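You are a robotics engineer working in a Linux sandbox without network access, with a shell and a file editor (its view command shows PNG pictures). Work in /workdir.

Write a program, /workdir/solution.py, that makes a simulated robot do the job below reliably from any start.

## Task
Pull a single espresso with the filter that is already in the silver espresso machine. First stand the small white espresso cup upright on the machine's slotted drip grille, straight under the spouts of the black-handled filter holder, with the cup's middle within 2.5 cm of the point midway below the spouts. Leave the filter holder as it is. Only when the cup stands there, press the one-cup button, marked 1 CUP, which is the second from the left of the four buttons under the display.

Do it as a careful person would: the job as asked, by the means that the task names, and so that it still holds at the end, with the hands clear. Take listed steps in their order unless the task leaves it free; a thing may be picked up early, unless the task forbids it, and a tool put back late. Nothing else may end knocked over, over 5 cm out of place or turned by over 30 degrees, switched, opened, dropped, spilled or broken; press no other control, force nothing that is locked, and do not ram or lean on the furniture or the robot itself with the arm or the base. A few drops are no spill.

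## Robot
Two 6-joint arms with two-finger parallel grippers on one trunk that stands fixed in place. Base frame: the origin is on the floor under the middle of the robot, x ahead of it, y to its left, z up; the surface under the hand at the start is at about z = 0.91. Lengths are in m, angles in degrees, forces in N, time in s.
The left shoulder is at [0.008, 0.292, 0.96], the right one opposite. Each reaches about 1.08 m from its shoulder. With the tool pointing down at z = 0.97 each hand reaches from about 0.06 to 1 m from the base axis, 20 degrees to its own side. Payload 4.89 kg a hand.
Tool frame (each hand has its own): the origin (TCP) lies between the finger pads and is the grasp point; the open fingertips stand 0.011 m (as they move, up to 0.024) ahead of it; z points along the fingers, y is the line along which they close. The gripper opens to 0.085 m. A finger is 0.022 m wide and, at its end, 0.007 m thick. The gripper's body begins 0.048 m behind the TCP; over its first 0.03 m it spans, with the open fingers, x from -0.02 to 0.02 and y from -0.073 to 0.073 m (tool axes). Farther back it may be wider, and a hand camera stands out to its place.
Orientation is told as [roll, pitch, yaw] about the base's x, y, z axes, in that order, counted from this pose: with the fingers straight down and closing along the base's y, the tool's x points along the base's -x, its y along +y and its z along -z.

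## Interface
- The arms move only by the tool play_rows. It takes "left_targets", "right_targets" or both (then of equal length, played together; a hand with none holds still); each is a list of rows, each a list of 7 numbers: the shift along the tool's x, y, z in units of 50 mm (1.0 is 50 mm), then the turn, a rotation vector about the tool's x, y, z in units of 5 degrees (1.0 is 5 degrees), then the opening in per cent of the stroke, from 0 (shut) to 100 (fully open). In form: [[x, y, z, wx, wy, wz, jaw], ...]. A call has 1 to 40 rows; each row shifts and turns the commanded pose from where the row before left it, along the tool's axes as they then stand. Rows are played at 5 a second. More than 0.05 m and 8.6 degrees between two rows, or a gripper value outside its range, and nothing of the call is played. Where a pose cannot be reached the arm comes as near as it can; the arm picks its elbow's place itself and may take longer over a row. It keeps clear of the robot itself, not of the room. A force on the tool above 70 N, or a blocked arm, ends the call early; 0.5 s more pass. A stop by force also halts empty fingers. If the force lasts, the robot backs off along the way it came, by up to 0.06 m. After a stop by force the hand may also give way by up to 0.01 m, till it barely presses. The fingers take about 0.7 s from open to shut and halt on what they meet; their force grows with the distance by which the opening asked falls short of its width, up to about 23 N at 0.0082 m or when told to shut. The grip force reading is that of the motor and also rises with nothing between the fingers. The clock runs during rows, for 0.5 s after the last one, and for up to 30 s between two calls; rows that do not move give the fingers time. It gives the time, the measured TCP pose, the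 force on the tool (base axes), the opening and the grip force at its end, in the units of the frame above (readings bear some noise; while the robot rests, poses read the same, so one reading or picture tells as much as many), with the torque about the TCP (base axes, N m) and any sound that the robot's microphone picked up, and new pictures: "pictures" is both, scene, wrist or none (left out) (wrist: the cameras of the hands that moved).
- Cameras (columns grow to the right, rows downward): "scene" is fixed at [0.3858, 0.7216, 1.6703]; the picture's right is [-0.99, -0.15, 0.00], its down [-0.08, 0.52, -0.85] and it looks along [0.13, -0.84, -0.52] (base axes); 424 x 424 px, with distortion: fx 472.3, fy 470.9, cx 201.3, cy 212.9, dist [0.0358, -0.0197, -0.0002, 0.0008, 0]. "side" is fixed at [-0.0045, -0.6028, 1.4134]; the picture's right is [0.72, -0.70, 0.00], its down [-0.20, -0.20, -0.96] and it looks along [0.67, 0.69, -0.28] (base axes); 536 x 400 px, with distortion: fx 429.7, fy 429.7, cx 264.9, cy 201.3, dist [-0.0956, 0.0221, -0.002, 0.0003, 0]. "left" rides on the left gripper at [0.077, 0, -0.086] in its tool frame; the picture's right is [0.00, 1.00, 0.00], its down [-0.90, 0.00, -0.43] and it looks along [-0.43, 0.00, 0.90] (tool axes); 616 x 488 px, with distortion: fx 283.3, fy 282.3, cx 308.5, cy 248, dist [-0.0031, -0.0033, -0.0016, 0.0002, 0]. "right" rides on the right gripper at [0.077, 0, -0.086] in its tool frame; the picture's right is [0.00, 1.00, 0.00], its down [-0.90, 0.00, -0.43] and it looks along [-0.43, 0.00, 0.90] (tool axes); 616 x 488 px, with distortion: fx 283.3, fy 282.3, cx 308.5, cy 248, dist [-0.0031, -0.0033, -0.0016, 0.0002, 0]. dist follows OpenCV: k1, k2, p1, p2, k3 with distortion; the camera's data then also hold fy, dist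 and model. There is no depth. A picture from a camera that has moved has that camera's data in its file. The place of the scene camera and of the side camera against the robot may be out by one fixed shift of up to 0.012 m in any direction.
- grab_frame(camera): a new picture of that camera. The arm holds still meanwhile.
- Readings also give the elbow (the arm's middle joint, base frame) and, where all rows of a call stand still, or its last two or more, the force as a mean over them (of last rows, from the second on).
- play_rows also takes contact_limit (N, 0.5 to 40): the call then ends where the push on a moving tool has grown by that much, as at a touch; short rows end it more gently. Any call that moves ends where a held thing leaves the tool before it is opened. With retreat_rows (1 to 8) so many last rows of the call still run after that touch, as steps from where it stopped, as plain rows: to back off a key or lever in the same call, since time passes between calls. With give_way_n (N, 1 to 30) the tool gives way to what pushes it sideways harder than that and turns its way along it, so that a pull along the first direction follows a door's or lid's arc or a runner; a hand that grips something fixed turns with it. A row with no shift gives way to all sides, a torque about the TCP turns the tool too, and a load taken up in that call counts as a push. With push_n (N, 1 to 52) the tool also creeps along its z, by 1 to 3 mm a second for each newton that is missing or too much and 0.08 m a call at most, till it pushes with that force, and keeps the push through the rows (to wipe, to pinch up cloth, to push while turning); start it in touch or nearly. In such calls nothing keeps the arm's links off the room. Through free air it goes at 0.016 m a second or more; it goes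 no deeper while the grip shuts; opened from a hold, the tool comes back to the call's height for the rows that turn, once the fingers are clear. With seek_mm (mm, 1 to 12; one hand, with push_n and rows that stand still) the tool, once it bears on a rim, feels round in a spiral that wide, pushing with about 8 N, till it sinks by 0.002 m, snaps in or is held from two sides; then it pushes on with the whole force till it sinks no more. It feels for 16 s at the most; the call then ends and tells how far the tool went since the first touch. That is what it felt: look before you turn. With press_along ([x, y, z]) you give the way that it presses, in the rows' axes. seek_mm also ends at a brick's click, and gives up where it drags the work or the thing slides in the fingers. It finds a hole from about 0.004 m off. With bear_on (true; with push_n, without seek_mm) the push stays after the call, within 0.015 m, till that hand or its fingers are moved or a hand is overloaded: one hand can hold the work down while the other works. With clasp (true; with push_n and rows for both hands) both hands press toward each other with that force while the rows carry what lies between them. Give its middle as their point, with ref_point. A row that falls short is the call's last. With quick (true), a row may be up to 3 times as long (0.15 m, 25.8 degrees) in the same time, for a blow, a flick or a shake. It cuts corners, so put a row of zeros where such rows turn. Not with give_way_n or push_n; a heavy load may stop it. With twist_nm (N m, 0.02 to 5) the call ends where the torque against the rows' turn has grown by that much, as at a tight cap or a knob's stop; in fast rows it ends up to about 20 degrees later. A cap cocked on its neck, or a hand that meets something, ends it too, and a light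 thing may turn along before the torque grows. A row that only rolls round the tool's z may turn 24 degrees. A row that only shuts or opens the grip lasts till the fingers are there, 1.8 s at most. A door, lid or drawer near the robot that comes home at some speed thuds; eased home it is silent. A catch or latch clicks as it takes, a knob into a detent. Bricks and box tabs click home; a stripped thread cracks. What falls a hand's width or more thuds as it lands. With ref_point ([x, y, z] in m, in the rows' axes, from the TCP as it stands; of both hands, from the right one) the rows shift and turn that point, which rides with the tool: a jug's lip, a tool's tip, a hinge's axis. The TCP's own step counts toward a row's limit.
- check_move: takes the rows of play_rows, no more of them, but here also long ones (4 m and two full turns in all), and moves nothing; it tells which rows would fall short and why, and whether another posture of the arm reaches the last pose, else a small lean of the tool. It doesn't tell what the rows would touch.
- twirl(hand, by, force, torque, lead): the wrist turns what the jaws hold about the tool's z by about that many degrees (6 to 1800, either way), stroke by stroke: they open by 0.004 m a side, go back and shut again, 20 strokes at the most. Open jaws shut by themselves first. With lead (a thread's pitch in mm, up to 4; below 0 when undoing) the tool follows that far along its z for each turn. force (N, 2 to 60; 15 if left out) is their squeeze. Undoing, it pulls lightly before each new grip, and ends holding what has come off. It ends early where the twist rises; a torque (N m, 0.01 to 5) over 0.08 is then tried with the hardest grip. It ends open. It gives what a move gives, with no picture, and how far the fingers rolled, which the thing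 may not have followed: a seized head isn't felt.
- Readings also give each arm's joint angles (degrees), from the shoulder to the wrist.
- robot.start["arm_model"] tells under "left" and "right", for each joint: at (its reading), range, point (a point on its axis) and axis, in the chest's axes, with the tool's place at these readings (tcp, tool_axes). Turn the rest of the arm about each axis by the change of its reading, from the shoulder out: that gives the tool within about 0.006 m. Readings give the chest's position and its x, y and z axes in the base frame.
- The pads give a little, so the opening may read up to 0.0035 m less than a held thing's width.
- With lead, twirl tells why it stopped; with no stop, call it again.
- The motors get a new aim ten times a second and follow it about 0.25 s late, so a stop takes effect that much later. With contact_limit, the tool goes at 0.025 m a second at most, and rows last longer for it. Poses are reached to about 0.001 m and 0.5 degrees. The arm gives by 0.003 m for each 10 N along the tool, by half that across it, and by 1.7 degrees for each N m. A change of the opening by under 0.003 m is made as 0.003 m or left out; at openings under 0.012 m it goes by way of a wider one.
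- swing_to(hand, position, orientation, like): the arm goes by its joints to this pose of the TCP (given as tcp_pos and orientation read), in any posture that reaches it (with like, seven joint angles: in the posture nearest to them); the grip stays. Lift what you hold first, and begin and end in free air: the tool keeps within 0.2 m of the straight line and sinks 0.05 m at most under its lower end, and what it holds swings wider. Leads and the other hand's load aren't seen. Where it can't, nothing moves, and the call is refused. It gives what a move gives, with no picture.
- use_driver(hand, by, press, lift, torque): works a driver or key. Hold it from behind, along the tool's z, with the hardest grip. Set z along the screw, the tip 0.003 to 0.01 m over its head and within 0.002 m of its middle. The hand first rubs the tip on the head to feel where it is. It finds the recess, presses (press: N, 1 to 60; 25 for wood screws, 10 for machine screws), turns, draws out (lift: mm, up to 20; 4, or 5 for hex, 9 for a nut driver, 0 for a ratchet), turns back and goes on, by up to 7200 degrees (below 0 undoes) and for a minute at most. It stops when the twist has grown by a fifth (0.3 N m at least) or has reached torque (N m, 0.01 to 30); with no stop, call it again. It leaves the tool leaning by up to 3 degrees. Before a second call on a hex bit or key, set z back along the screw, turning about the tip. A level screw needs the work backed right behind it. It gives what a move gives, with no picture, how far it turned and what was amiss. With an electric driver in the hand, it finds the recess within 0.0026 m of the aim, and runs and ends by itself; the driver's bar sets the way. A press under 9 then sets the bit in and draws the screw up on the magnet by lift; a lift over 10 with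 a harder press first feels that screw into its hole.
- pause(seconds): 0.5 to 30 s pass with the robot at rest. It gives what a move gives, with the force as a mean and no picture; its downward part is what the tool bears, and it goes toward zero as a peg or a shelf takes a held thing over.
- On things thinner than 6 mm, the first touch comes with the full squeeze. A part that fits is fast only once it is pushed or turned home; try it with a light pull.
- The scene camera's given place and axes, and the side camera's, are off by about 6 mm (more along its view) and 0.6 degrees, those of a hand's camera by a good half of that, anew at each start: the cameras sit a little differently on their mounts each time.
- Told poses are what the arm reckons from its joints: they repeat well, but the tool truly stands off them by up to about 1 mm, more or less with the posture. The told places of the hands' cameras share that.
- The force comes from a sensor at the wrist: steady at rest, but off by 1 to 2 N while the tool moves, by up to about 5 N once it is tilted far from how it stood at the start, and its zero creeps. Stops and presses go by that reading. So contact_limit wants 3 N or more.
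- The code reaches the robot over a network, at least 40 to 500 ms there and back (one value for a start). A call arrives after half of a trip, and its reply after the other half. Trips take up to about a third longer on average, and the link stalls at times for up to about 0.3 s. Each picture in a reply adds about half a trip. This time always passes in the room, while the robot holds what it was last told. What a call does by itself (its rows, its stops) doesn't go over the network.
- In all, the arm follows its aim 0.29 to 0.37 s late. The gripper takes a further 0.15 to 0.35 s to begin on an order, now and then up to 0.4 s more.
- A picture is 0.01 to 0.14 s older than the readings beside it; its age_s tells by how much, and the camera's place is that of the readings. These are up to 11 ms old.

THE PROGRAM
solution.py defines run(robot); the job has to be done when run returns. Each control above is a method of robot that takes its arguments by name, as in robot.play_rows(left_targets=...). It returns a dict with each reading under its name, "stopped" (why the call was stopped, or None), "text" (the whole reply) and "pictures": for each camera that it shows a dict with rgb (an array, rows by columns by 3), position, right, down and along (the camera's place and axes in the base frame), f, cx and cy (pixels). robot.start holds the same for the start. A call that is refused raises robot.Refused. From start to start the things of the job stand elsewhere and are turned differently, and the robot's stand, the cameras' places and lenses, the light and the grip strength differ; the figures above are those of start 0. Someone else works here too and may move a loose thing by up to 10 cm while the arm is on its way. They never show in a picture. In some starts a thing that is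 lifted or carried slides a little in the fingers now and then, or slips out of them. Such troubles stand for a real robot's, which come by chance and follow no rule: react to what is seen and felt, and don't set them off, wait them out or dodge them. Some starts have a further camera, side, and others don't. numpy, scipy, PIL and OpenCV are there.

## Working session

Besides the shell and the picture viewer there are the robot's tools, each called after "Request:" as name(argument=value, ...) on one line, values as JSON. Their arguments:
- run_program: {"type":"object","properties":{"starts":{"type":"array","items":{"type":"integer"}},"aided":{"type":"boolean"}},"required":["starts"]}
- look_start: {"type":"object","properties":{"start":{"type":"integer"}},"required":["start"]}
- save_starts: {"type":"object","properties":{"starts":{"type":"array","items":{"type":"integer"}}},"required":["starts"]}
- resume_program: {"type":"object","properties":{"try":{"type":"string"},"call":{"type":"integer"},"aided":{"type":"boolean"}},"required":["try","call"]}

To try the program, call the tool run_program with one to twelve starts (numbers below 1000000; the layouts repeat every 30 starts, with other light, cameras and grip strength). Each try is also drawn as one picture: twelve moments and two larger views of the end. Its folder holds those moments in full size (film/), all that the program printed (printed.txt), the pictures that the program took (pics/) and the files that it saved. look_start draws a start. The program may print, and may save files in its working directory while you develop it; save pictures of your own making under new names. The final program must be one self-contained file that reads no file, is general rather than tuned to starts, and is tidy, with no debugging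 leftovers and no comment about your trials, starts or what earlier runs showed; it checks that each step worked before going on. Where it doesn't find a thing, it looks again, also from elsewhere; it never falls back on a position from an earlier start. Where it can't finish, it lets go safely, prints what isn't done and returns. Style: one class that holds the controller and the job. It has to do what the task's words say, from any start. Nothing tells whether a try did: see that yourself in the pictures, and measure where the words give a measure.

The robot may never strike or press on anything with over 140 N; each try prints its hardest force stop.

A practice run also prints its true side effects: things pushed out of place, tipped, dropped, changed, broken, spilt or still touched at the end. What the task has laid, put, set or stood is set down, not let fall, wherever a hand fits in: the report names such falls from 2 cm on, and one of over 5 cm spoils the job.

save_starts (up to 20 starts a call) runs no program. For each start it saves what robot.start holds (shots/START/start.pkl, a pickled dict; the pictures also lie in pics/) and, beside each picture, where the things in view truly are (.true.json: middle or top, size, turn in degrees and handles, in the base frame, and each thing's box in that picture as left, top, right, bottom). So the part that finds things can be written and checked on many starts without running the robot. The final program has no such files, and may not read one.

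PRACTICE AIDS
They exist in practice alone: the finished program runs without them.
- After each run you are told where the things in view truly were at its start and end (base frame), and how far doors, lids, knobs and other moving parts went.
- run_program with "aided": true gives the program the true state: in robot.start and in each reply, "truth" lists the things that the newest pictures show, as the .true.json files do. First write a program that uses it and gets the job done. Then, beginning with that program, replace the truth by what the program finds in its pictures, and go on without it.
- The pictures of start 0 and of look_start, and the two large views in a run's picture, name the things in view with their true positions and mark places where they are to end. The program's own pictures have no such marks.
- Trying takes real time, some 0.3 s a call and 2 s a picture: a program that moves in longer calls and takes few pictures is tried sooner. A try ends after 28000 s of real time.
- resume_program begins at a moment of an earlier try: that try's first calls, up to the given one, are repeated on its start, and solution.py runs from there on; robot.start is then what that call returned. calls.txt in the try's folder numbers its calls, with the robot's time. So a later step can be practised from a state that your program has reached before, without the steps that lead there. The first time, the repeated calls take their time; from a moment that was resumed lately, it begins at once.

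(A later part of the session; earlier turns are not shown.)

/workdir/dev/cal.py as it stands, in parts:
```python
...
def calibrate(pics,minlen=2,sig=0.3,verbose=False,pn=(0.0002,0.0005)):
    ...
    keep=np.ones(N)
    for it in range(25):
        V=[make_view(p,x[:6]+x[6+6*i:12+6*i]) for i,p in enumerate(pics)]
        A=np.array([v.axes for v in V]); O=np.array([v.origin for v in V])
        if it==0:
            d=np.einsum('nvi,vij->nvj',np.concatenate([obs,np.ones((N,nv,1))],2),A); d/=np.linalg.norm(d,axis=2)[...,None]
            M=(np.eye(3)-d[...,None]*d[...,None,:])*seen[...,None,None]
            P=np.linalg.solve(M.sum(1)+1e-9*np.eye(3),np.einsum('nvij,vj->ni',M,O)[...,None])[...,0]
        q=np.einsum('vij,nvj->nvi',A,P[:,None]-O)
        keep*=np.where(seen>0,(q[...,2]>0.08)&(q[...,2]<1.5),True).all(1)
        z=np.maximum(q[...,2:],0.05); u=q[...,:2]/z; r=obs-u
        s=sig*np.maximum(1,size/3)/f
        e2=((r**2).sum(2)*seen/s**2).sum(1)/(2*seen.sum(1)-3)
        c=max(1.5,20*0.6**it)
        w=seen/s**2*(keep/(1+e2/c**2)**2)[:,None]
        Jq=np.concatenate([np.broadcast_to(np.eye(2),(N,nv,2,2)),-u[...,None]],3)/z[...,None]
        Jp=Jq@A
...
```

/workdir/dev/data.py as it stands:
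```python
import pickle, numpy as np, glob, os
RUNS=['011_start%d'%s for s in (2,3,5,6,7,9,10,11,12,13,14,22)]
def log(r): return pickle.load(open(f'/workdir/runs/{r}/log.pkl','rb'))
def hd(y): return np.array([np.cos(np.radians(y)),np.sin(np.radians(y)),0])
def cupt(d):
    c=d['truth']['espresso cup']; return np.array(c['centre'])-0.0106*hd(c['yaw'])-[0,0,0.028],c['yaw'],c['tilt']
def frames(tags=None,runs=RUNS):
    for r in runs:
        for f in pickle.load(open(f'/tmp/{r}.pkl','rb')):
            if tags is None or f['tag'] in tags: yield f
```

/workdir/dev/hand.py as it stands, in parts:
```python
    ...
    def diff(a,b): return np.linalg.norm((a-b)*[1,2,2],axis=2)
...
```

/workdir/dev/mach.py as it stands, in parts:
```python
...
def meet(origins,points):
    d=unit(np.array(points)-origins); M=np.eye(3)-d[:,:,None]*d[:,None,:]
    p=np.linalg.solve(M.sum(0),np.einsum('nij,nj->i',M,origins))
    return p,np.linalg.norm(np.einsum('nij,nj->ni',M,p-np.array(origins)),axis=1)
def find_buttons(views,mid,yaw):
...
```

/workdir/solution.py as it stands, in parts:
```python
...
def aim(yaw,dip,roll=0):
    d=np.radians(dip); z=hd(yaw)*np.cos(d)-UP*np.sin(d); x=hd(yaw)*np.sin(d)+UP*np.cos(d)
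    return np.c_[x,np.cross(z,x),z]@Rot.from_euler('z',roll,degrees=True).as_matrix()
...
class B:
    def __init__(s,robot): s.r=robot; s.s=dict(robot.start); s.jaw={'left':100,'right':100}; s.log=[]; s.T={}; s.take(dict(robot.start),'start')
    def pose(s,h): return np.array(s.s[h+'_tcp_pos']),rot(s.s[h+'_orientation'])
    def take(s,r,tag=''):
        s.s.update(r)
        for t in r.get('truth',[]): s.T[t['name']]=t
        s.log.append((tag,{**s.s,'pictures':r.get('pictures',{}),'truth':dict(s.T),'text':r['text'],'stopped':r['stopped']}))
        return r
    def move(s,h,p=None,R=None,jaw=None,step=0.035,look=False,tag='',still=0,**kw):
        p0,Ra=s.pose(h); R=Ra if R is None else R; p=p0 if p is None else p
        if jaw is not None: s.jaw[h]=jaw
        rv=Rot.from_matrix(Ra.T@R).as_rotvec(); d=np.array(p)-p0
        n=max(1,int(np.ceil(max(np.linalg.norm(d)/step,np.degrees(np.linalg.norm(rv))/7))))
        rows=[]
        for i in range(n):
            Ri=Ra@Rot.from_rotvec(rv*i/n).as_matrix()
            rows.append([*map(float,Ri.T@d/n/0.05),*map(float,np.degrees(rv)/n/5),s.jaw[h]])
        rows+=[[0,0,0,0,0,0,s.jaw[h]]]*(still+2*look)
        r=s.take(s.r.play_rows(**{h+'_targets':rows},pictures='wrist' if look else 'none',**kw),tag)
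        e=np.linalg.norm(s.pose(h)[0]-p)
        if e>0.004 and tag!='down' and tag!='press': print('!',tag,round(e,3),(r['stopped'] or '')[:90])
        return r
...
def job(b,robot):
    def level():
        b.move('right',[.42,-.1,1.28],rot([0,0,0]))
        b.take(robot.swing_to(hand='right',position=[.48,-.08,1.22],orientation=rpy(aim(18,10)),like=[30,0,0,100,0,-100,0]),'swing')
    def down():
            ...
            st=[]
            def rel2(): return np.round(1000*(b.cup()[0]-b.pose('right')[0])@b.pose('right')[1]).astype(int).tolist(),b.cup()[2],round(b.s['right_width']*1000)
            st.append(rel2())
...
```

View /workdir/dev/v.png

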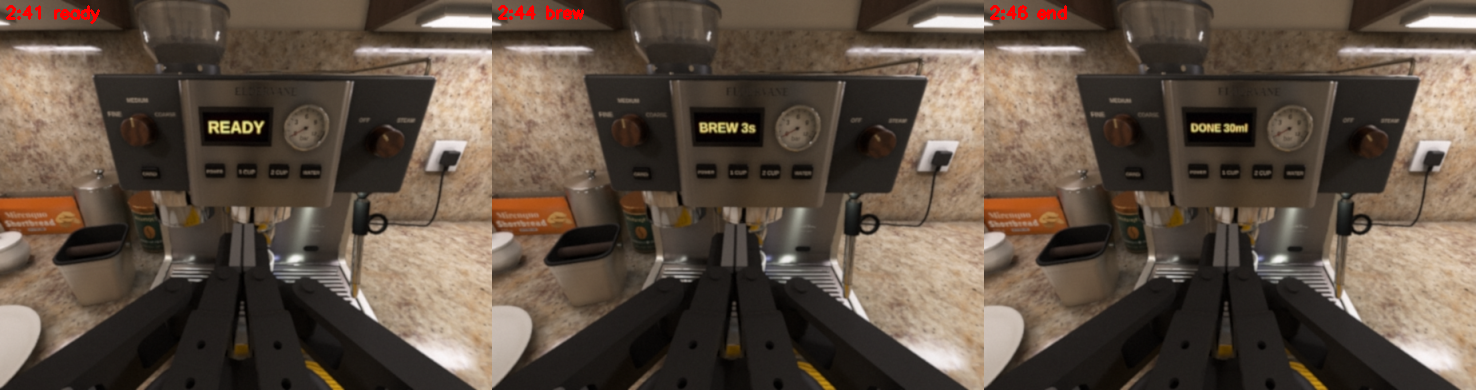

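```bash
cd /workdir && cat > dev/core.py <<'E'
"""Stands the espresso cup under the machine's spouts and presses 1 CUP.

The right arm does the job, guided by its own camera. Lengths are in metres and angles in
degrees; a heading is an angle about the vertical, counted from the base's x axis.
"""
import itertools
from types import SimpleNamespace

import cv2
import numpy as np
from scipy.spatial.transform import Rotation

UP = np.array([0.0, 0.0, 1.0])
FINGERS_DOWN = np.diag([-1.0, 1.0, -1.0])

# Shape of the cup, from the middle of its foot; the tables hold (radius, height).
RIM_RADIUS, RIM_HEIGHT, RIM_ROUNDING = 0.02875, 0.054, 0.00215
CUP_WALL = np.array([[0.017, 0.0], [0.0203, 0.005], [0.0244, 0.012], [0.0282, 0.02],
                     [0.0299, 0.03], [0.0304, 0.041], [0.03085, 0.052]])
HANDLE_ARC = np.array([[0.034, 0.0475], [0.037, 0.0485], [0.04, 0.0485], [0.043, 0.048],
                       [0.046, 0.0465], [0.049, 0.044]])

# Shape of the machine, as (inward, left, up) from the spot on the grille below the spouts.
BUTTON_ROW = np.array([-0.081, 0.0, 0.24])
BUTTONS_LEFT = (0.051, 0.017, -0.017, -0.051)
DISPLAY = np.array([-0.081, 0.027, 0.285])
GRILLE_HOLES = np.array([[-0.014, 0.0198, 0.0], [-0.014, -0.0198, 0.0]])
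GRILLE_HEIGHT = 0.051
SPOUT_LINE = 75.0

# The cup goes in along a lane between the filter holder's handle and the steam wand.
LANE = 28.0
DIP = 14.0
SIDE_GRIP_HEIGHT, TOP_GRIP_HEIGHT = 0.043, 0.04
CARRY_HEIGHT = 0.026
STAGE = (-0.385, -0.03)

# Hand poses relative to the machine: (inward, left, up), then heading, dip and roll.
SURVEY_POSES = [((-0.243, -0.07, 0.211), 15, 0, -35), ((-0.243, 0.05, 0.211), -5, 0, 35),
                ((-0.203, 0.0, 0.191), 0, -8, 0), ((-0.223, -0.12, 0.271), 30, 14, 0),
                ((-0.283, -0.02, 0.141), 5, 0, 0)]
GRILLE_POSES = [((-0.09, -0.048, 0.048), LANE, DIP, 0), ((-0.16, -0.03, 0.055), 5, DIP, 0)]

# Both streams land in the cup only if it is this near the spot, along and across the spouts.
TOLERANCE = np.array([0.0013, 0.003])


# ---------------------------------------------------------------- geometry

def unit(vectors):
    return vectors / np.linalg.norm(vectors, axis=-1, keepdims=True)


def wrap(angle):
    return (angle + 180) % 360 - 180


def heading(angle):
    angle = np.radians(angle)
    return np.stack([np.cos(angle), np.sin(angle), 0 * angle], -1)


def heading_of(vector):
    return np.degrees(np.arctan2(vector[1], vector[0]))


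def turned(axis, angle):
    return Rotation.from_euler(axis, angle, degrees=True).as_matrix()


def pointing(yaw, dip, roll=0.0):
    """Tool axes with the fingers along a heading, dipped below level, the camera on top."""
    return turned("z", yaw) @ turned("y", dip - 90) @ FINGERS_DOWN @ turned("z", roll) \
        if False else turned("z", yaw) @ turned("y", dip + 90) @ turned("z", roll + 180)


def can_point(tcp, yaw):
    """Whether the right arm can hold the level hand here, its shoulder clear of the counter."""
    wrist = (tcp - 0.235 * heading(yaw))[:2] - (0.06, -0.42)
    radius = np.linalg.norm(wrist)
    if radius < 0.23:
        return False
    shoulder = heading_of(wrist) - np.degrees(np.arcsin(0.133 / radius))
    return shoulder > -5 and abs(shoulder - yaw) < 45


def meet(origins, points):
    """The point nearest to the lines from origins through points, and its largest miss."""
    origins = np.array(origins)
    along = unit(np.array(points) - origins)
    across = np.eye(3) - along[:, :, None] * along[:, None, :]
    point = np.linalg.solve(across.sum(0), np.einsum("nij,nj->i", across, origins))
    return point, np.linalg.norm(np.einsum("nij,nj->ni", across, point - origins), axis=1).max()


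# ---------------------------------------------------------------- pictures

def camera_pose(picture, mount):
    """Place and axes of a camera that sits off its told pose by mount (shift, rotation)."""
    axes = Rotation.from_matrix([picture[k] for k in ("right", "down", "along")]).as_matrix()
    return (np.array(picture["position"]) + mount[:3] @ axes,
            Rotation.from_rotvec(mount[3:]).as_matrix().T @ axes)


def make_view(picture, mount):
    origin, axes = camera_pose(picture, mount)
    rgb = np.ascontiguousarray(picture["rgb"])
    grey = cv2.cvtColor(rgb, cv2.COLOR_RGB2GRAY)
    smooth = cv2.GaussianBlur(rgb.astype(np.float32) / 255, (0, 0), 0.7)
    lab = cv2.cvtColor(smooth, cv2.COLOR_RGB2Lab) * np.float32([1, 1.5, 1.5])
    lens = np.array([[picture["f"], 0, picture["cx"]],
                     [0, picture.get("fy", picture["f"]), picture["cy"]], [0, 0, 1.0]])
    return SimpleNamespace(
        picture=picture, origin=origin, axes=axes, lens=lens,
        dist=np.array(picture.get("dist", np.zeros(5)), float),
        grey=grey, shade=np.log(grey.astype(np.float32) + 25), lab=lab,
        gx=cv2.Sobel(lab, -1, 1, 0, scale=1 / 8), gy=cv2.Sobel(lab, -1, 0, 1, scale=1 / 8))


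def project(view, points):
    local = (points - view.origin) @ view.axes.T
    depth = np.maximum(local[..., 2], 1e-3)
    x, y = local[..., 0] / depth, local[..., 1] / depth
    k1, k2, p1, p2, k3 = view.dist
    r2 = np.minimum(x * x + y * y, 4)
    radial = 1 + r2 * (k1 + r2 * (k2 + r2 * k3))
    bent = np.stack([x * radial + 2 * p1 * x * y + p2 * (r2 + 2 * x * x),
                     y * radial + 2 * p2 * x * y + p1 * (r2 + 2 * y * y)], -1)
    return bent * np.diag(view.lens)[:2] + view.lens[:2, 2]


def sample(image, pixels, mode=cv2.INTER_LINEAR):
    return cv2.remap(image, pixels.astype(np.float32), None, mode)


def grid(half_width, half_height, step):
    counts = round(half_width / step), round(half_height / step)
    return np.meshgrid(*(np.arange(-n, n + 1) * step for n in counts))


def flatten(view, image, centre, plane, half_size, step):
    """The image as it lies on a plane, given by its right and down directions."""
    a, b = grid(*half_size, step)
    return sample(image, project(view, centre + a[..., None] * plane[0] + b[..., None] * plane[1]))


def peak_offset(before, peak, after):
    return np.clip(0.5 * (before - after) / np.minimum(before - 2 * peak + after, -1e-9), -1, 1)


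def match(view, pattern, step, centre, plane, reach):
    """Likeness and place of a pattern on a plane, within reach (right, down) of centre."""
    pattern = cv2.GaussianBlur(pattern.astype(np.float32), (0, 0), 1.2)
    half_size = np.array(pattern.shape[::-1]) // 2 * step + reach
    flat = flatten(view, view.shade, centre, plane, half_size, step)
    score = cv2.matchTemplate(flat, pattern, cv2.TM_CCOEFF_NORMED)
    inner = score[1:-1, 1:-1]
    row, col = np.add(np.unravel_index(inner.argmax(), inner.shape), 1)
    right = col + peak_offset(*score[row, col - 1:col + 2]) - score.shape[1] // 2
    down = row + peak_offset(*score[row - 1:row + 2, col]) - score.shape[0] // 2
    return score[row, col], centre + step * (right * plane[0] + down * plane[1])


# ---------------------------------------------------------------- the camera's mount

def find_features(view):
    """Directions (camera axes), descriptors and sizes of the features above the fingers."""
    mask = np.zeros_like(view.grey)
    mask[:int(0.59 * len(mask))] = 255
    sift = cv2.SIFT_create(1500, contrastThreshold=0.015, enable_precise_upscale=True)
    keys, descriptors = sift.detectAndCompute(view.grey, mask)
    flat = cv2.undistortPoints(np.array([[key.pt] for key in keys]), view.lens, view.dist)[:, 0]
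    return SimpleNamespace(
        rays=np.c_[flat, np.ones(len(flat))], sizes=np.array([key.size for key in keys]),
        looks=np.sqrt(descriptors / np.maximum(descriptors.sum(1, keepdims=True), 1e-6)))


def link_features(views, features):
    """Groups of (view, feature) that show the same point."""
    rays = [unit(found.rays @ view.axes) for view, found in zip(views, features)]
    parent = {}

    def root(node):
        while parent.setdefault(node, node) != node:
            node = parent[node]
        return node

    for i, j in itertools.combinations(range(len(views)), 2):
        base = unit(views[j].origin - views[i].origin)
        possible = np.abs(unit(np.cross(base, rays[i])) @ rays[j].T) < 0.03
        possible &= (rays[i] @ base)[:, None] > rays[j] @ base - 0.03
        likeness = np.where(possible, features[i].looks @ features[j].looks.T, 0)
        partner = likeness.argmax(1)
        second, best = np.partition(likeness, -2, axis=1)[:, -2:].T
        mutual = likeness.argmax(0)[partner] == np.arange(len(partner))
        for k in np.flatnonzero(mutual & (best > 0.9) & (1 - best < 0.5 * (1 - second))):
            parent[root((i, k))] = root((j, partner[k]))
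    groups = {}
    for node in list(parent):
        groups.setdefault(root(node), []).append(node)
    return [group for group in groups.values() if len(dict(group)) == len(group)]


def calibrate_mount(views):
    """Bundle adjustment for the hand camera's true mount; also counts the points that agree."""
    features = [find_features(view) for view in views]
    groups = link_features(views, features)
    n, m = len(groups), len(views)
    if n == 0:
        return np.zeros(6), 0
    rays, weight = np.zeros((n, m, 3)) + UP, np.zeros((n, m))
    for k, group in enumerate(groups):
        for i, index in group:
            rays[k, i] = features[i].rays[index]
            weight[k, i] = (views[i].lens[0, 0] / max(0.3, features[i].sizes[index] / 10)) ** 2
    seen = weight > 0
    points = np.array([meet([views[i].origin for i, _ in group],
                            [views[i].origin + rays[k, i] @ views[i].axes for i, _ in group])[0]
                       for k, group in enumerate(groups)])

    # Unknowns: the mount, then a small error of each view's told pose.
    x = np.zeros(6 + 6 * m)
    prior = np.repeat([0.005, 0.01] + [0.0002, 0.0005] * m, 3) ** -2.0
    spread = np.concatenate([np.tile(np.eye(6), (m, 1, 1)), np.eye(6 * m).reshape(m, 6, -1)], 2)
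    valid = np.ones(n, bool)
    for softness in np.maximum(20 * 0.6 ** np.arange(25), 1.5):
        poses = [camera_pose(view.picture, mount) for view, mount in zip(views, spread @ x)]
        origins, axes = map(np.array, zip(*poses))
        local = np.einsum("vij,nvj->nvi", axes, points[:, None] - origins)
        valid &= (~seen | (local[..., 2] > 0.08) & (local[..., 2] < 1.5)).all(1)
        depth = np.maximum(local[..., 2:], 0.05)
        flat = local[..., :2] / depth
        miss = rays[..., :2] - flat
        error = ((miss ** 2).sum(2) * weight).sum(1) / (2 * seen.sum(1) - 3)
        scale = (np.sqrt(weight) * (valid / (1 + error / softness ** 2))[:, None])[..., None]
        slope = np.concatenate([np.broadcast_to(np.eye(2), (n, m, 2, 2)), -flat[..., None]], 3)
        slope *= (scale / depth)[..., None]
        by_pose = np.concatenate([-slope, np.cross(slope, local[:, :, None])], 3)
        by_x = (by_pose @ spread).reshape(n, 2 * m, -1)
        by_point = (slope @ axes).reshape(n, 2 * m, 3)
        miss = (miss * scale).reshape(n, 2 * m, 1)
        back = by_point.transpose(0, 2, 1)
        solve_point = np.linalg.solve(back @ by_point + 1e-3 * np.eye(3), back)
        reduced = (by_x - by_point @ (solve_point @ by_x)).reshape(-1, len(x))
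        change = np.linalg.solve(reduced.T @ reduced + np.diag(prior),
                                 reduced.T @ miss.ravel() - prior * x)
        points += (solve_point @ (miss - by_x @ change[:, None]))[..., 0]
        x += change
    return x[:6], int((valid & (error < 4)).sum())


# ---------------------------------------------------------------- seeing the machine

def box(a, b, width, height):
    return (np.abs(a) < width / 2) & (np.abs(b) < height / 2)


def front_plane(yaw):
    return heading(yaw - 90), -UP


def find_panel(view):
    """Rough middle of the button row and the machine's heading, or None."""
    step, above_row = 0.002, 0.027
    a, b = grid(0.068, 0.046, step)
    a_display, b_display = a + 0.027, b + 0.017
    pattern = 2.0 * box(a_display, b_display, 0.055, 0.013)
    pattern -= 1.2 * box(a_display, b_display, 0.07, 0.037)
    pattern += 0.4 * (np.hypot(a - 0.04, b_display) < 0.022)
    pattern -= sum(box(a + left, b - above_row, 0.021, 0.015) for left in BUTTONS_LEFT)
    gaze = heading_of(view.axes[2])
    found = [(*match(view, pattern, step, view.origin + far * (heading(gaze) - 0.2 * UP),
                     front_plane(yaw), (0.8 * far, 0.45 * far)), yaw)
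             for yaw in gaze + np.arange(-30, 31, 15) for far in np.geomspace(0.2, 0.7, 40)]
    score, middle, yaw = max(found, key=lambda item: item[0])
    return (middle - above_row * UP, yaw) if score > 0.65 else None


def find_buttons(views, middle, yaw):
    """The four buttons from left to right and the machine's heading, or None."""
    step = 0.0005
    a, b = grid(0.016, 0.013, step)
    pattern = 0.5 * box(a, b, 0.017, 0.004) - box(a, b, 0.021, 0.015)
    buttons = middle + np.outer(BUTTONS_LEFT, heading(yaw + 90))
    for reach in (0.013, 0.005):
        sure = True
        for k in range(len(buttons)):
            scores, places = zip(*(match(view, pattern, step, buttons[k], front_plane(yaw), reach)
                                   for view in views))
            buttons[k], miss = meet([view.origin for view in views], places)
            sure &= np.median(scores) > 0.5 and miss < 0.004
        yaw = heading_of(np.array(BUTTONS_LEFT) @ buttons) - 90
    gaps = np.linalg.norm(np.diff(buttons, axis=0), axis=1)
    even = np.allclose(gaps, -np.diff(BUTTONS_LEFT), atol=0.002)
    return (buttons, yaw) if sure and even else None


def find_spot(view, guess, yaw):
    """The spot below the spouts, measured from the grille's two round holes, or None."""
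    step = 0.0004
    radius = np.hypot(*grid(0.0084, 0.0084, step))
    holes = GRILLE_HOLES @ turned("z", yaw).T
    scores, places = zip(*(match(view, radius > 0.0053, step, guess + hole, np.eye(3), 0.009)
                           for hole in holes))
    spots = np.array(places) - holes
    sure = min(scores) > 0.5 and np.linalg.norm(spots[0] - spots[1]) < 0.002
    return spots.mean(0) if sure else None


# ---------------------------------------------------------------- seeing the cup

def cup_outline(view, foot, axis):
    """Points and outward normals of the cup's outline, and their part.

    Part 0 is the far side of the rim, 1 the inner edge of its near side, 2 the wall.
    """
    height = (view.origin - foot) @ axis
    toward = view.origin - foot - height * axis
    plane = np.array([unit(toward), np.cross(axis, unit(toward))])
    outward = heading(np.arange(0, 360, 6))[:, :2] @ plane
    rim = foot + RIM_HEIGHT * axis + RIM_RADIUS * outward
    normal = unit(np.cross(np.cross(axis, outward), view.origin - rim))
    facing = (unit(view.origin - rim) * outward).sum(1)
    far, near = facing < -0.03, facing > -0.1
    points = [(rim + RIM_ROUNDING * normal)[far], (rim - RIM_ROUNDING * normal)[near]]
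    normals = [normal[far], -normal[near]]

    z = np.arange(0.008, 0.051, 0.003)
    radius = np.interp(z, CUP_WALL[:, 1], CUP_WALL[:, 0])
    flare = np.gradient(radius, z)
    cosine = (radius - flare * (z - height)) / np.linalg.norm(toward)
    z, radius, flare, cosine = (a[np.abs(cosine) < 0.9, None] for a in (z, radius, flare, cosine))
    for side in (1, -1):
        outward = cosine * plane[0] + side * np.sqrt(1 - cosine ** 2) * plane[1]
        points.append(foot + z * axis + radius * outward)
        normals.append(unit(outward - flare * axis))
    return np.vstack(points), np.vstack(normals), np.repeat([0, 1, 2, 2], list(map(len, points)))


def find_edges(view, points, normals, part, reach):
    """For each outline point: the way to the best edge, its clearness, and pixels per metre."""
    pixels = project(view, points)
    tangents = np.cross(unit(points - view.origin), normals)
    along = unit(project(view, points + 1e-4 * tangents) - pixels)
    across = along[:, ::-1] * (1, -1)
    zoom = ((project(view, points + 1e-4 * normals) - pixels) * across).sum(1) / 1e-4
    across, zoom = across * np.sign(zoom)[:, None], np.abs(zoom)
    width = np.clip(reach * np.median(zoom), 1.2, 15)
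    steps = np.arange(-np.ceil(2 * width), np.ceil(2 * width) + 0.1, 0.5)
    probes = pixels[:, None] + steps[:, None] * across[:, None]
    gx, gy = (sum(sample(image, probes + k * along[:, None], cv2.INTER_CUBIC)
                  for k in (-1, 0, 1)) / 3 for image in (view.gx, view.gy))
    rise = gx * across[:, None, :1] + gy * across[:, None, 1:]
    clutter = ((gx * along[:, None, :1] + gy * along[:, None, 1:]) ** 2).sum(2)
    darkening = np.maximum(-rise[..., 0], 0)
    strength = np.where(part[:, None] == 1, darkening, np.linalg.norm(rise, axis=2))
    clear = np.maximum(strength ** 2 - 2 * clutter, 0) / (strength ** 2 + clutter + 0.64)
    clear *= (strength > np.roll(strength, 1, 1)) & (strength >= np.roll(strength, -1, 1))
    merit = clear * np.sqrt(strength) * np.exp(-0.5 * (steps / width) ** 2)
    rows, best = np.arange(len(points)), merit[:, 1:-1].argmax(1) + 1
    offset = steps[best] + 0.5 * peak_offset(*(strength[rows, best + k] for k in (-1, 0, 1)))
    return offset / zoom, clear[rows, best], zoom


def fit_cup(view, foot, axis, height_slack, lean_slack):
    """Fits the outline from a nearby pose; the score is the share of the rim that is seen."""
    first_axis = axis
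    middle = first_middle = foot + RIM_HEIGHT * axis
    prior = np.array([0.01, 0.01, height_slack, *np.radians([lean_slack] * 2)]) ** -2
    for reach in np.maximum(0.003 * 0.75 ** np.arange(11), 0.0005):
        points, normals, part = cup_outline(view, middle - RIM_HEIGHT * axis, axis)
        offset, clear, zoom = find_edges(view, points, normals, part, reach)
        noise = np.hypot(0.4 / zoom, 0.00015)
        misfit = (offset / np.maximum(reach / 2, 1.5 * noise)) ** 2
        weight = clear * np.where(part == 2, 0.1, 0.25) / (noise * (1 + misfit)) ** 2
        slope = np.c_[normals, np.cross(points - middle, normals)[:, :2]]
        drift = np.r_[middle - first_middle, np.cross(first_axis, axis)[:2]]
        change = np.linalg.solve(slope.T * weight @ slope + np.diag(prior),
                                 slope.T @ (weight * offset) - prior * drift)
        middle = middle + change[:3]
        axis = Rotation.from_rotvec([*change[3:], 0]).apply(axis)
    return SimpleNamespace(foot=middle - RIM_HEIGHT * axis, axis=axis,
                           score=(clear / (1 + misfit ** 2))[part < 2].mean())


def cup_near(view, foot, axis=UP, height_slack=0.01, lean_slack=6.0, slides=(0.0,)):
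    """The cup close to a pose, or slid up or down from it by one of slides; else None."""
    ahead = heading(heading_of(foot - view.origin))
    side = np.cross(UP, ahead)
    shifts = [0 * UP, 0.004 * side, -0.004 * side, 0.005 * ahead, -0.005 * ahead]
    fits = []
    for shift, slide in itertools.product(shifts, slides):
        fits.append(fit_cup(view, foot + shift + slide * UP, axis, height_slack, lean_slack))
        if fits[-1].score > 0.78:
            break
    best = max(fits, key=lambda fit: fit.score)
    return best if best.score > 0.5 else None


def rim_places(view, centre, reach, count):
    """Foot positions, on centre's level, under the best rings of the rim's size."""
    step, half = 0.0015, reach + 0.04
    flat = flatten(view, view.lab, centre + RIM_HEIGHT * UP, np.eye(3), (half, half), step)
    gx, gy = cv2.Sobel(flat, -1, 1, 0, scale=1 / 8), cv2.Sobel(flat, -1, 0, 1, scale=1 / 8)
    xx, yy, xy = (cv2.GaussianBlur(p.sum(2), (0, 0), 0.8) for p in (gx * gx, gy * gy, gx * gy))
    a, b = grid(0.036, 0.036, step)
    ring = np.exp(-0.5 * ((np.hypot(a, b) - RIM_RADIUS) / 0.0025) ** 2 + 2j * np.arctan2(b, a))
    score = (cv2.filter2D((xx - yy) / (xx + yy + 1), -1, ring.real)
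             + cv2.filter2D(2 * xy / (xx + yy + 1), -1, ring.imag))
    a, b = grid(half, half, step)
    score[np.maximum(np.abs(a), np.abs(b)) > reach] = -np.inf
    for _ in range(count):
        best = score.argmax()
        yield centre + (a.flat[best], b.flat[best], 0)
        score[np.hypot(a - a.flat[best], b - b.flat[best]) < 0.015] = -np.inf


def find_handle(view, foot):
    """The heading of the handle, seen from above, and how far it stands out from the rest."""
    angles = np.arange(0.0, 360, 2)
    outward, side = heading(angles), heading(angles + 90)
    rim = foot + RIM_RADIUS * outward + (RIM_HEIGHT + 0.001) * UP
    china = np.median(sample(view.lab, project(view, rim)[None])[0], 0)
    spine = foot + HANDLE_ARC[:, :1, None] * outward + HANDLE_ARC[:, 1:, None] * UP
    sight = spine - view.origin
    on_rim = view.origin + sight * (foot[2] + RIM_HEIGHT - view.origin[2]) / sight[..., 2:]
    visible = np.linalg.norm((on_rim - foot)[..., :2], axis=2) > RIM_RADIUS + 0.004

    def colour(offset):
        return sample(view.lab, project(view, spine + offset * side))

    def contrast(first, second):
        return np.linalg.norm((colour(first) - colour(second)) * (1, 2, 2), axis=2)

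    unlike = np.linalg.norm(((colour(-0.002) + colour(0.002)) / 2 - china) * (1, 3, 3), axis=2)
    rough = contrast(-0.002, 0.002)
    edges = np.array([contrast(0.003, 0.0085), contrast(-0.003, -0.0085)])
    evidence = (edges / (edges + rough + 10)).mean(0) / (1 + (unlike / 20) ** 2)
    score = (evidence * visible).sum(0) / (visible.sum(0) + 1)
    score = np.mean([np.roll(score, k) for k in range(-2, 3)], 0)
    best = angles[score.argmax()]
    return wrap(best), score.max() - score[np.abs(wrap(angles - best)) > 25].max()


def find_cup(view, centre, reach):
    """The upright cup with its handle's heading, seen from above, or None."""
    found = []
    for foot in rim_places(view, centre, reach, 5):
        cup = fit_cup(view, foot, UP, 0.01, 2.0)
        if cup.score > 0.6 and abs(cup.foot[2] - centre[2] - 0.004) < 0.016:
            cup.handle, standout = find_handle(view, cup.foot)
            found.append((standout, cup))
    standout, cup = max(found, key=lambda item: item[0], default=(0, None))
    return cup if standout > 0.1 else None


# ---------------------------------------------------------------- the job

class EspressoJob:
    def __init__(self, robot):
        self.robot = robot
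        self.readings = dict(robot.start)
        self.jaws = {"left": 100, "right": 100}
        self.mount = np.zeros(6)
        self.level = False      # the wrist's posture: hand level, or fingers down
        self.spot = None
        self.yaw = None
        self.button = None
        self.spot_in_views = []
        self.held = None        # the cup's pose in the tool's axes while it is gripped

    def run(self):
        steps = [("finding the machine", self.survey_machine),
                 ("standing the cup under the spouts", self.stand_cup),
                 ("pulling the espresso with the 1 CUP button", self.brew)]
        for index, (_, step) in enumerate(steps):
            try:
                step()
            except (RuntimeError, self.robot.Refused) as trouble:
                print(f"Not done: {', '.join(name for name, _ in steps[index:])} ({trouble}).")
                self.give_up()
                return
        print("Done: the cup stands under the spouts and one espresso is pulled.")

    def give_up(self):
        try:
            if self.held is not None:
                self.set_down()
            self.withdraw()
        except (RuntimeError, self.robot.Refused) as trouble:
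            print(f"The hand could not be drawn clear ({trouble}).")

    # ------------------------------------------------------------ moving and looking

    def pose(self, hand="right"):
        turn = Rotation.from_euler("xyz", self.readings[hand + "_orientation"], degrees=True)
        return np.array(self.readings[hand + "_tcp_pos"]), turn.as_matrix() @ FINGERS_DOWN

    def reach(self, tcp=None, axes=None, hand="right", step=0.035, rest=0, **limits):
        """Moves in a straight line, then rests for some rows; tells whether it got there."""
        start, start_axes = self.pose(hand)
        tcp = start if tcp is None else np.array(tcp)
        axes = start_axes if axes is None else axes
        turn = Rotation.from_matrix(start_axes.T @ axes).as_rotvec(degrees=True)
        count = int(max(np.linalg.norm(tcp - start) / step, np.linalg.norm(turn) / 7)) + 1
        rows = []
        for k in range(count):
            now = start_axes @ Rotation.from_rotvec(turn * k / count, degrees=True).as_matrix()
            rows.append([*((tcp - start) @ now / count / 0.05), *(turn / count / 5)])
        rows = [[*map(float, row), self.jaws[hand]] for row in rows + [[0] * 6] * rest]
        self.readings.update(heard=None)
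        self.readings.update(
            self.robot.play_rows(**{hand + "_targets": rows}, pictures="none", **limits))
        return not self.readings["stopped"] and np.linalg.norm(self.pose(hand)[0] - tcp) < 0.01

    def move(self, tcp, axes=None, **options):
        """A move through what must be free air."""
        if not self.reach(tcp, axes, **options):
            raise RuntimeError(self.readings["stopped"] or "a pose is out of reach")

    def set_jaws(self, opening):
        self.jaws["right"] = opening
        self.reach(rest=4)

    def look(self):
        self.readings.update(self.robot.pause(seconds=0.5))
        return make_view(self.robot.grab_frame(camera="right")["pictures"]["right"], self.mount)

    def set_posture(self, level):
        """Flips the wrist, high over the counter, between fingers down and hand level."""
        if level == self.level:
            return
        postures = {False: ([0.42, -0.1, 1.28], FINGERS_DOWN, [25, 0, 0, 70, 70, 90, 25]),
                    True: ([0.48, -0.08, 1.22], pointing(18, 10), [30, 0, 0, 100, 0, -100, 0])}
        self.move(*postures[self.level][:2])
        tcp, axes, joints = postures[level]
        angles = Rotation.from_matrix(axes @ FINGERS_DOWN).as_euler("xyz", degrees=True)
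        self.readings.update(self.robot.swing_to(
            hand="right", position=tcp, orientation=angles.tolist(), like=joints))
        if np.linalg.norm(self.pose()[0] - tcp) > 0.01:
            raise RuntimeError("the wrist could not be flipped")
        self.level = level

    def at(self, inward, left, up):
        """A place given relative to the machine."""
        return self.spot + turned("z", self.yaw) @ (inward, left, up)

    def outside(self, point):
        """How far in front of the spot a point lies."""
        return (self.spot - point) @ heading(self.yaw)

    def surface_below(self, point):
        return self.spot[2] - (GRILLE_HEIGHT if self.outside(point) > 0.11 else 0)

    def look_from(self, place, yaw, dip, roll):
        self.move(self.at(*place), pointing(self.yaw + yaw, dip, roll))
        return self.look()

    def withdraw(self):
        """Takes the empty hand out from under the machine, then up."""
        tcp, axes = self.pose()
        if self.level and self.spot is not None and self.outside(tcp) < 0.21:
            ahead = heading(heading_of(axes[:, 2]))
            tcp = tcp - ahead * (0.22 - self.outside(tcp)) / (ahead @ heading(self.yaw))
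            self.move(tcp + 0.005 * UP)
        self.move([*tcp[:2], max(tcp[2], 1.08)])

    # ------------------------------------------------------------ the machine

    def survey_machine(self):
        """Finds the buttons and the spot, and calibrates the hand's camera on the way."""
        self.move([0.36, 0.26, 1.48], hand="left")
        self.set_posture(level=True)
        for tcp, yaw in (([0.48, -0.03, 1.2], 10), ([0.44, -0.12, 1.25], -15),
                         ([0.44, 0.0, 1.25], 40), ([0.4, -0.08, 1.15], 15)):
            self.move(tcp, pointing(yaw, 0))
            if self.measure_panel(self.look()) and self.measure_spot():
                return
        raise RuntimeError("its buttons and grille were not seen")

    def measure_panel(self, first_view):
        panel = find_panel(first_view)
        if panel is None:
            return False
        self.place_machine(*panel)
        views = [self.look_from(*pose) for pose in SURVEY_POSES]
        mount, agreeing = calibrate_mount(
            [make_view(view.picture, np.zeros(6)) for view in [first_view] + views])
        found = find_buttons([make_view(view.picture, mount) for view in views], *panel)
        if agreeing < 60 or found is None:
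            return False
        buttons, yaw = found
        self.mount, self.button = mount, buttons[1]
        self.place_machine(buttons.mean(0), yaw)
        return True

    def place_machine(self, button_row, yaw):
        self.spot, self.yaw = button_row - turned("z", yaw) @ BUTTON_ROW, yaw

    def measure_spot(self):
        """Notes where the spot appears from the very poses that will later judge the cup."""
        self.move(self.at(-0.26, -0.04, 0.08), pointing(self.yaw + 5, DIP))
        self.spot_in_views = [find_spot(self.look_from(*pose), self.spot, self.yaw)
                              for pose in GRILLE_POSES[::-1]][::-1]
        self.withdraw()
        return all(spot is not None for spot in self.spot_in_views)

    # ------------------------------------------------------------ the cup

    def stand_cup(self):
        counter = self.at(-0.38, 0, -GRILLE_HEIGHT)
        cup = find_cup(make_view(self.robot.start["pictures"]["right"], self.mount), counter, 0.4)
        for _ in range(10):
            cup = cup or self.search_cup(counter)
            yaw = self.side_heading(cup)
            if yaw is None:
                cup = self.turn_cup(cup)
                continue
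            cup = self.bring_cup(cup, yaw)
            if cup and np.linalg.norm(cup.foot - self.spot) < 0.015 and self.centre_cup(cup):
                return
            self.withdraw()
        raise RuntimeError("the cup kept slipping or moving away")

    def search_cup(self, counter):
        """Looks over the counter from several places until the cup shows."""
        self.set_posture(level=False)
        for tcp in ([0.34, -0.1, 1.28], [0.5, -0.1, 1.28], [0.42, -0.28, 1.25],
                    [0.42, 0.06, 1.25], [0.28, -0.12, 1.2]):
            self.move(tcp, FINGERS_DOWN)
            cup = find_cup(self.look(), counter, 0.4)
            if cup:
                return cup
        raise RuntimeError("no upright cup is to be seen on the counter")

    def side_heading(self, cup):
        """The best heading for a grasp from the side with the handle out of the way, or None."""
        lane = self.yaw + LANE
        if self.outside(cup.foot) < 0.11:
            return lane
        choices = []
        for yaw in lane + np.arange(-28, 33, 2):
            away, toward = abs(wrap(cup.handle - yaw)), abs(wrap(cup.handle - yaw - 180))
            reachable = can_point(cup.foot, yaw) and can_point(cup.foot - 0.09 * heading(yaw), yaw)
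            if reachable and (away < 40 or toward < 15):
                choices.append((0.3 * abs(yaw - lane) + min(0.5 * away, 2 * toward + 5), yaw))
        return min(choices)[1] if choices else None

    def see_again(self, cup):
        """The standing cup, measured anew from where the hand is; None if it has gone."""
        view = self.look()
        foot = next(rim_places(view, cup.foot, 0.012, 1))
        seen = cup_near(view, cup.foot) or cup_near(view, foot)
        if seen is None or np.linalg.norm(seen.foot - cup.foot) > 0.015:
            return None
        seen.handle = cup.handle
        return seen

    def turn_cup(self, cup):
        """Takes the cup from above and stands it where the level hand can take it.

        Like every step with the cup, it returns the cup as last seen, or None if it is gone.
        """
        if self.outside(cup.foot) < 0.25:
            raise RuntimeError("the cup stands where neither grasp fits")
        self.set_posture(level=False)
        self.move(cup.foot + 0.16 * UP, FINGERS_DOWN)
        cup = find_cup(self.look(), cup.foot, 0.02)
        if cup is None:
            return None
        turn = wrap(self.yaw + LANE - cup.handle)
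        yaw = min(cup.handle + np.array([0, -180, 180]), key=lambda a: max(abs(a), abs(a + turn)))
        turn = np.clip(yaw + turn, -120, 120) - yaw
        self.move(cup.foot + 0.1 * UP, turned("z", yaw) @ FINGERS_DOWN)
        cup = self.see_again(cup)
        if cup and self.grasp(cup, cup.foot + TOP_GRIP_HEIGHT * UP):
            if self.lift(CARRY_HEIGHT):
                self.carry(self.at(*STAGE, CARRY_HEIGHT - GRILLE_HEIGHT), turn)
            cup = self.set_down()
        tcp = self.pose()[0]
        self.move([*tcp[:2], 1.03])
        self.move([*tcp[:2], 1.1], FINGERS_DOWN)
        return cup and find_cup(self.look(), cup.foot, 0.1)

    def bring_cup(self, cup, yaw):
        """Takes the cup from the side and carries it down the lane onto the spot."""
        self.set_posture(level=True)
        ahead, lane = heading(yaw), heading(self.yaw + LANE)
        on_grille = self.outside(cup.foot) < 0.11
        back, height = (0.2, 0.06) if on_grille else (0.09, 0.1)
        self.move(cup.foot - back * ahead + height * UP, pointing(yaw, DIP))
        cup = self.see_again(cup)
        if not (cup and self.reach(cup.foot - 0.07 * ahead + SIDE_GRIP_HEIGHT * UP,
                                   contact_limit=5)):
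            return None
        cup = self.see_again(cup)
        if not (cup and self.grasp_from_side(cup, yaw)):
            return None
        if on_grille:
            arrived = self.lift(0.008)
        else:
            low = (CARRY_HEIGHT - GRILLE_HEIGHT) * UP
            arrived = (self.lift(CARRY_HEIGHT)
                       and self.carry(self.spot - 0.25 * lane + low, self.yaw + LANE - yaw)
                       and self.carry(self.spot - 0.18 * lane + 0.012 * UP)
                       and self.carry(self.spot - 0.08 * lane + 0.012 * UP))
        if arrived:
            return self.place(self.spot_in_views[0])
        return self.set_down()

    def place(self, goal):
        hovering = self.carry(goal + 0.007 * UP, contact_limit=5)
        return self.set_down(goal if hovering else None)

    def centre_cup(self, cup):
        """Checks the cup against the spot and shifts it until it is centred."""
        lane = self.yaw + LANE
        for _ in range(5):
            seen = [cup_near(self.look_from(*pose), [*cup.foot[:2], spot[2]], UP, 0.0003, 0.1)
                    for pose, spot in zip(GRILLE_POSES, self.spot_in_views)]
            if not all(seen):
                return False
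            miss = np.mean([fit.foot - spot for fit, spot in zip(seen, self.spot_in_views)], 0)
            if (np.abs(miss @ turned("z", self.yaw + SPOUT_LINE))[:2] < TOLERANCE).all():
                return True
            self.look_from(*GRILLE_POSES[0])
            if not self.grasp_from_side(cup, lane):
                return False
            goal = self.cup_in_hand().foot - miss * (1, 1, 0)
            cup = self.place(goal) if self.lift(0.006) else self.set_down()
            if cup is None:
                return False
        raise RuntimeError("the cup could not be centred under the spouts")

    # ------------------------------------------------------------ holding the cup

    def grasp_from_side(self, cup, yaw):
        return self.grasp(cup, cup.foot - 0.004 * heading(yaw) + SIDE_GRIP_HEIGHT * UP)

    def grasp(self, cup, tcp):
        """Puts the open fingers round the cup and shuts them; tells whether it is held."""
        start = self.pose()[0]
        if not self.reach(tcp, contact_limit=5):
            self.move(start)
            return False
        self.hold(cup, cup.handle)
        self.set_jaws(0)
        if self.check_hold():
            return True
        self.held = None
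        self.set_jaws(100)
        return False

    def hold(self, cup, handle):
        tcp, axes = self.pose()
        self.held = np.array([cup.foot - tcp, cup.axis, heading(handle)]) @ axes

    def cup_in_hand(self):
        tcp, axes = self.pose()
        offset, axis, handle = self.held @ axes.T
        return SimpleNamespace(foot=tcp + offset, axis=axis, handle=heading_of(handle))

    def check_hold(self):
        """Measures how the cup sits in the fingers; tells whether it is fit to be carried."""
        if self.readings["right_width"] < 0.052:
            return False
        expected = self.cup_in_hand()
        cup = cup_near(self.look(), expected.foot, expected.axis,
                       slides=(0, -0.005, 0.005, -0.01, 0.01, -0.015, -0.02, -0.025))
        if cup is None:
            return False
        self.hold(cup, expected.handle)
        grip_height = self.pose()[0][2] - cup.foot[2]
        return 0.031 < grip_height < 0.05 and cup.axis[2] > np.cos(np.radians(8))

    def lift(self, height):
        return self.carry(self.cup_in_hand().foot + height * UP)

    def carry(self, goal, turn=0.0, **limits):
        """Takes the cup's foot to goal in short legs; stops as soon as the hold is poor."""
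        start, axes = self.cup_in_hand().foot, self.pose()[1]
        legs = int(np.linalg.norm(goal - start) / 0.11) + 1
        for share in np.arange(1, legs + 1) / legs:
            now = turned("z", share * turn) @ axes
            tcp = start + share * (goal - start) - now @ self.held[0]
            arrived = self.reach(tcp, now, step=0.025, **limits)
            if not (self.check_hold() and arrived):
                return False
        return True

    def set_down(self, goal=None):
        """Lowers the cup until it stands, at goal or right below, and lets it go."""
        cup = self.cup_in_hand()
        if self.readings["right_width"] > 0.052:
            foot = np.array([*cup.foot[:2], self.surface_below(cup.foot)]) if goal is None else goal
            tcp = self.pose()[0] + foot - cup.foot
            if cup.foot[2] - foot[2] > 0.002 and self.reach(tcp + 0.002 * UP, contact_limit=4):
                self.reach(tcp - 0.003 * UP, step=0.002, contact_limit=3)
            cup = self.cup_in_hand()
        self.held = None
        self.set_jaws(100)
        cup.foot[2] = self.surface_below(cup.foot)
        return self.see_again(cup)

    # ------------------------------------------------------------ brewing

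    def read_display(self):
        view = self.look()
        return flatten(view, view.grey, self.at(*DISPLAY), front_plane(self.yaw),
                       (0.03, 0.012), 0.001).ravel()

    def brew(self):
        inward = heading(self.yaw)
        self.withdraw()
        self.move(self.at(-0.25, -0.02, 0.2), pointing(self.yaw, 0))
        self.set_jaws(0)
        self.move(self.button - 0.14 * inward)
        idle = self.read_display()
        for force in (6, 15, 40):
            self.move(self.button - 0.04 * inward)
            self.reach(self.button - 0.012 * inward, step=0.003, contact_limit=force)
            self.move(self.button - 0.14 * inward)
            shown = self.read_display()
            if np.corrcoef(idle, shown)[0, 1] < 0.8:
                break
        else:
            raise RuntimeError("the display did not answer the press")
        for _ in range(20):
            self.robot.pause(seconds=3)
            before, shown = shown, self.read_display()
            if np.corrcoef(before, shown)[0, 1] > 0.99:
                return
        raise RuntimeError("the display is still counting")


def run(robot):
    EspressoJob(robot).run()
E
python - <<'E'
s=open('/workdir/dev/core.py').read()
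s=s.replace('''    return turned("z", yaw) @ turned("y", dip - 90) @ FINGERS_DOWN @ turned("z", roll) \\
        if False else turned("z", yaw) @ turned("y", dip + 90) @ turned("z", roll + 180)''','''    return turned("z", yaw) @ turned("y", dip + 90) @ turned("z", roll + 180)''')
open('/workdir/dev/core.py','w').write(s)
import sys; sys.path.insert(0,'/workdir/dev')
import core, collect2, numpy as np
print(np.abs(core.pointing(20,14,35)-collect2.aim(20,14,35)).max())
E
cat > dev/tail.py <<'E'


# ---- development only
def run(robot):
    import pickle, sys, traceback
    log = []
    class Tap:
        Refused = robot.Refused
        start = robot.start
        def __getattr__(self, name):
            def call(**kw):
                r = getattr(robot, name)(**kw)
                d = {k: v for k, v in r.items() if k != 'pictures'}
                d['pictures'] = {c: {**p, 'rgb': cv2.imencode('.png', p['rgb'])[1]} for c, p in r.get('pictures', {}).items()}
                st = []; f = sys._getframe(1)
                while f and f.f_code.co_name != 'run': st.append(f.f_code.co_name); f = f.f_back
                log.append((name, st[::-1], d)); return r
            return call
    notes = []
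    def spy(name):
        fn = globals()[name]
        def w(*a, **k):
            r = fn(*a, **k); notes.append((len(log), name, r)); return r
        globals()[name] = w
    for n in ('calibrate_mount', 'find_panel', 'find_buttons', 'find_spot', 'cup_near', 'find_cup'): spy(n)
    job = EspressoJob(Tap())
    ev = []
    def spym(name):
        fn = getattr(job, name)
        def w(*a, **k):
            r = fn(*a, **k)
            if name == 'check_hold':
                if not r: ev.append('poor')
            else: ev.append(name.split('_')[0] + ('' if r else '-'))
            return r
        setattr(job, name, w)
    for n in ('search_cup', 'turn_cup', 'bring_cup', 'centre_cup', 'place', 'check_hold'): spym(n)
    try: job.run()
    except Exception: print(traceback.format_exc()[-900:])
    finally:
        print(' '.join(ev), 't', job.readings['time'])
        s = {k: v for k, v in robot.start.items() if k != 'pictures'}
        s['pictures'] = {'right': {**robot.start['pictures']['right'], 'rgb': cv2.imencode('.png', robot.start['pictures']['right']['rgb'])[1]}}
        pickle.dump(dict(start=s, log=log, notes=notes, job={k: v for k, v in vars(job).items() if k in ('mount', 'spot', 'yaw', 'button', 'spot_in_views')}), open('log.pkl', 'wb'))
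E
cat > dev/mk.sh <<'E'
cd /workdir; cat dev/core.py dev/tail.py > solution.py; python -m py_compile solution.py
E
sh dev/mk.sh
cd dev && cat > t11.py <<'E'
from data import *
import core, lib, time
np.set_printoptions(precision=2,suppress=True,linewidth=200)
for r in RUNS[:3]+RUNS[-1:]:
    F=list(frames(None,[r])); S=[f for f in F if f['tag'] in('first','survey')]
    t0=time.process_time()
    V=[core.make_view(f['pic'],np.zeros(6)) for f in S]
    m,n=core.calibrate_mount(V); pan=core.find_panel(V[0])
    b,yaw=core.find_buttons([core.make_view(f['pic'],m) for f in S[1:]],*pan)
    sp=b.mean(0)-core.BUTTON_ROW
    print(r,(m-S[0]['mount'])*1000,n,(sp-S[0]['spot'])*1000,yaw,time.process_time()-t0)
    print([None if (s:=core.find_spot(core.make_view(f['pic'],m),sp,yaw)) is None else (s-sp)*1000 for f in S[3:5]])
    for f in F:
        if f['tag'] in('start','top','high'):
            c=core.find_cup(core.make_view(f['pic'],m),sp+[-.38,0,-.051],.4); print(f['tag'],c and ((c.foot-f['cup'][0])*1000,round(core.wrap(c.handle-f['cup'][1])),round(c.score,2)),end=' ')
    print()
E
python t11.py
```

```text
1.1102230246251565e-16
011_start2 [-0.01  0.01 -0.01  0.    0.01  0.02] 792 [ 0.91 -1.18  0.28] 0.008937251244773847 3.0716279589999997
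[array([-3.65, -0.13,  0.  ]), array([-4.12, -1.96,  0.  ])]
start (array([-0.09, -1.59, -2.62]), 0, np.float64(0.87)) high (array([-1.22, -1.34, -2.42]), 0, np.float64(0.93)) top (array([-1.34, -0.41,  0.9 ]), 2, np.float64(0.93)) top (array([-1.5 , -1.55, -0.6 ]), 2, np.float64(0.83)) top (array([ 0.54, -1.42, -0.01]), 1, np.float64(0.83)) top (array([-0.34, -1.34, -0.33]), 1, np.float64(0.91)) 
011_start3 [-0.01  0.    0.    0.    0.02  0.01] 660 [ 1.59  0.72 -0.15] -0.2115151464093401 2.6304480890000006
[array([-2.23,  0.16,  0.  ]), array([-2.12, -1.08,  0.  ])]
start (array([ 0.81,  0.1 , -0.67]), 0, np.float64(0.98)) high (array([ 0.92, -0.12, -1.27]), 0, np.float64(0.98)) top (array([ 1.4 , -0.42, -1.43]), 0, np.float64(0.82)) top (array([ 1.5 ,  0.1 , -1.11]), 0, np.float64(0.91)) top (array([-0.55, -1.06, -1.71]), -2, np.float64(0.92)) top (array([ 0.35,  1.16, -1.11]), -2, np.float64(0.95)) 
011_start5 [ 0.01 -0.01  0.04  0.   -0.   -0.05] 619 [ 1.7  -0.96 -0.17] -0.4919843611218937 2.4457864999999996
[array([-2.36, -0.11,  0.  ]), array([-1.89, -1.57,  0.  ])]
start (array([ 0.47, -1.18, -1.12]), -2, np.float64(0.95)) 
011_start22 [ 0.01  0.01 -0.02  0.02 -0.01  0.01] 749 [-3.25  4.82  1.35] 0.49593197126985444 2.538141598000001
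[array([-1.85,  0.62,  0.  ]), array([-1.46, -0.31,  0.  ])]
start (array([-0.79, -2.21,  0.32]), 1, np.float64(0.95)) high None top (array([-2.16, -0.3 ,  1.79]), -1, np.float64(0.9)) top (array([-1.35, -0.49,  1.12]), 1, np.float64(0.95)) top (array([-0.99,  0.39,  1.05]), 2, np.float64(0.83)) top (array([-0.24,  0.92,  0.53]), 0, np.float64(0.91)) 
```

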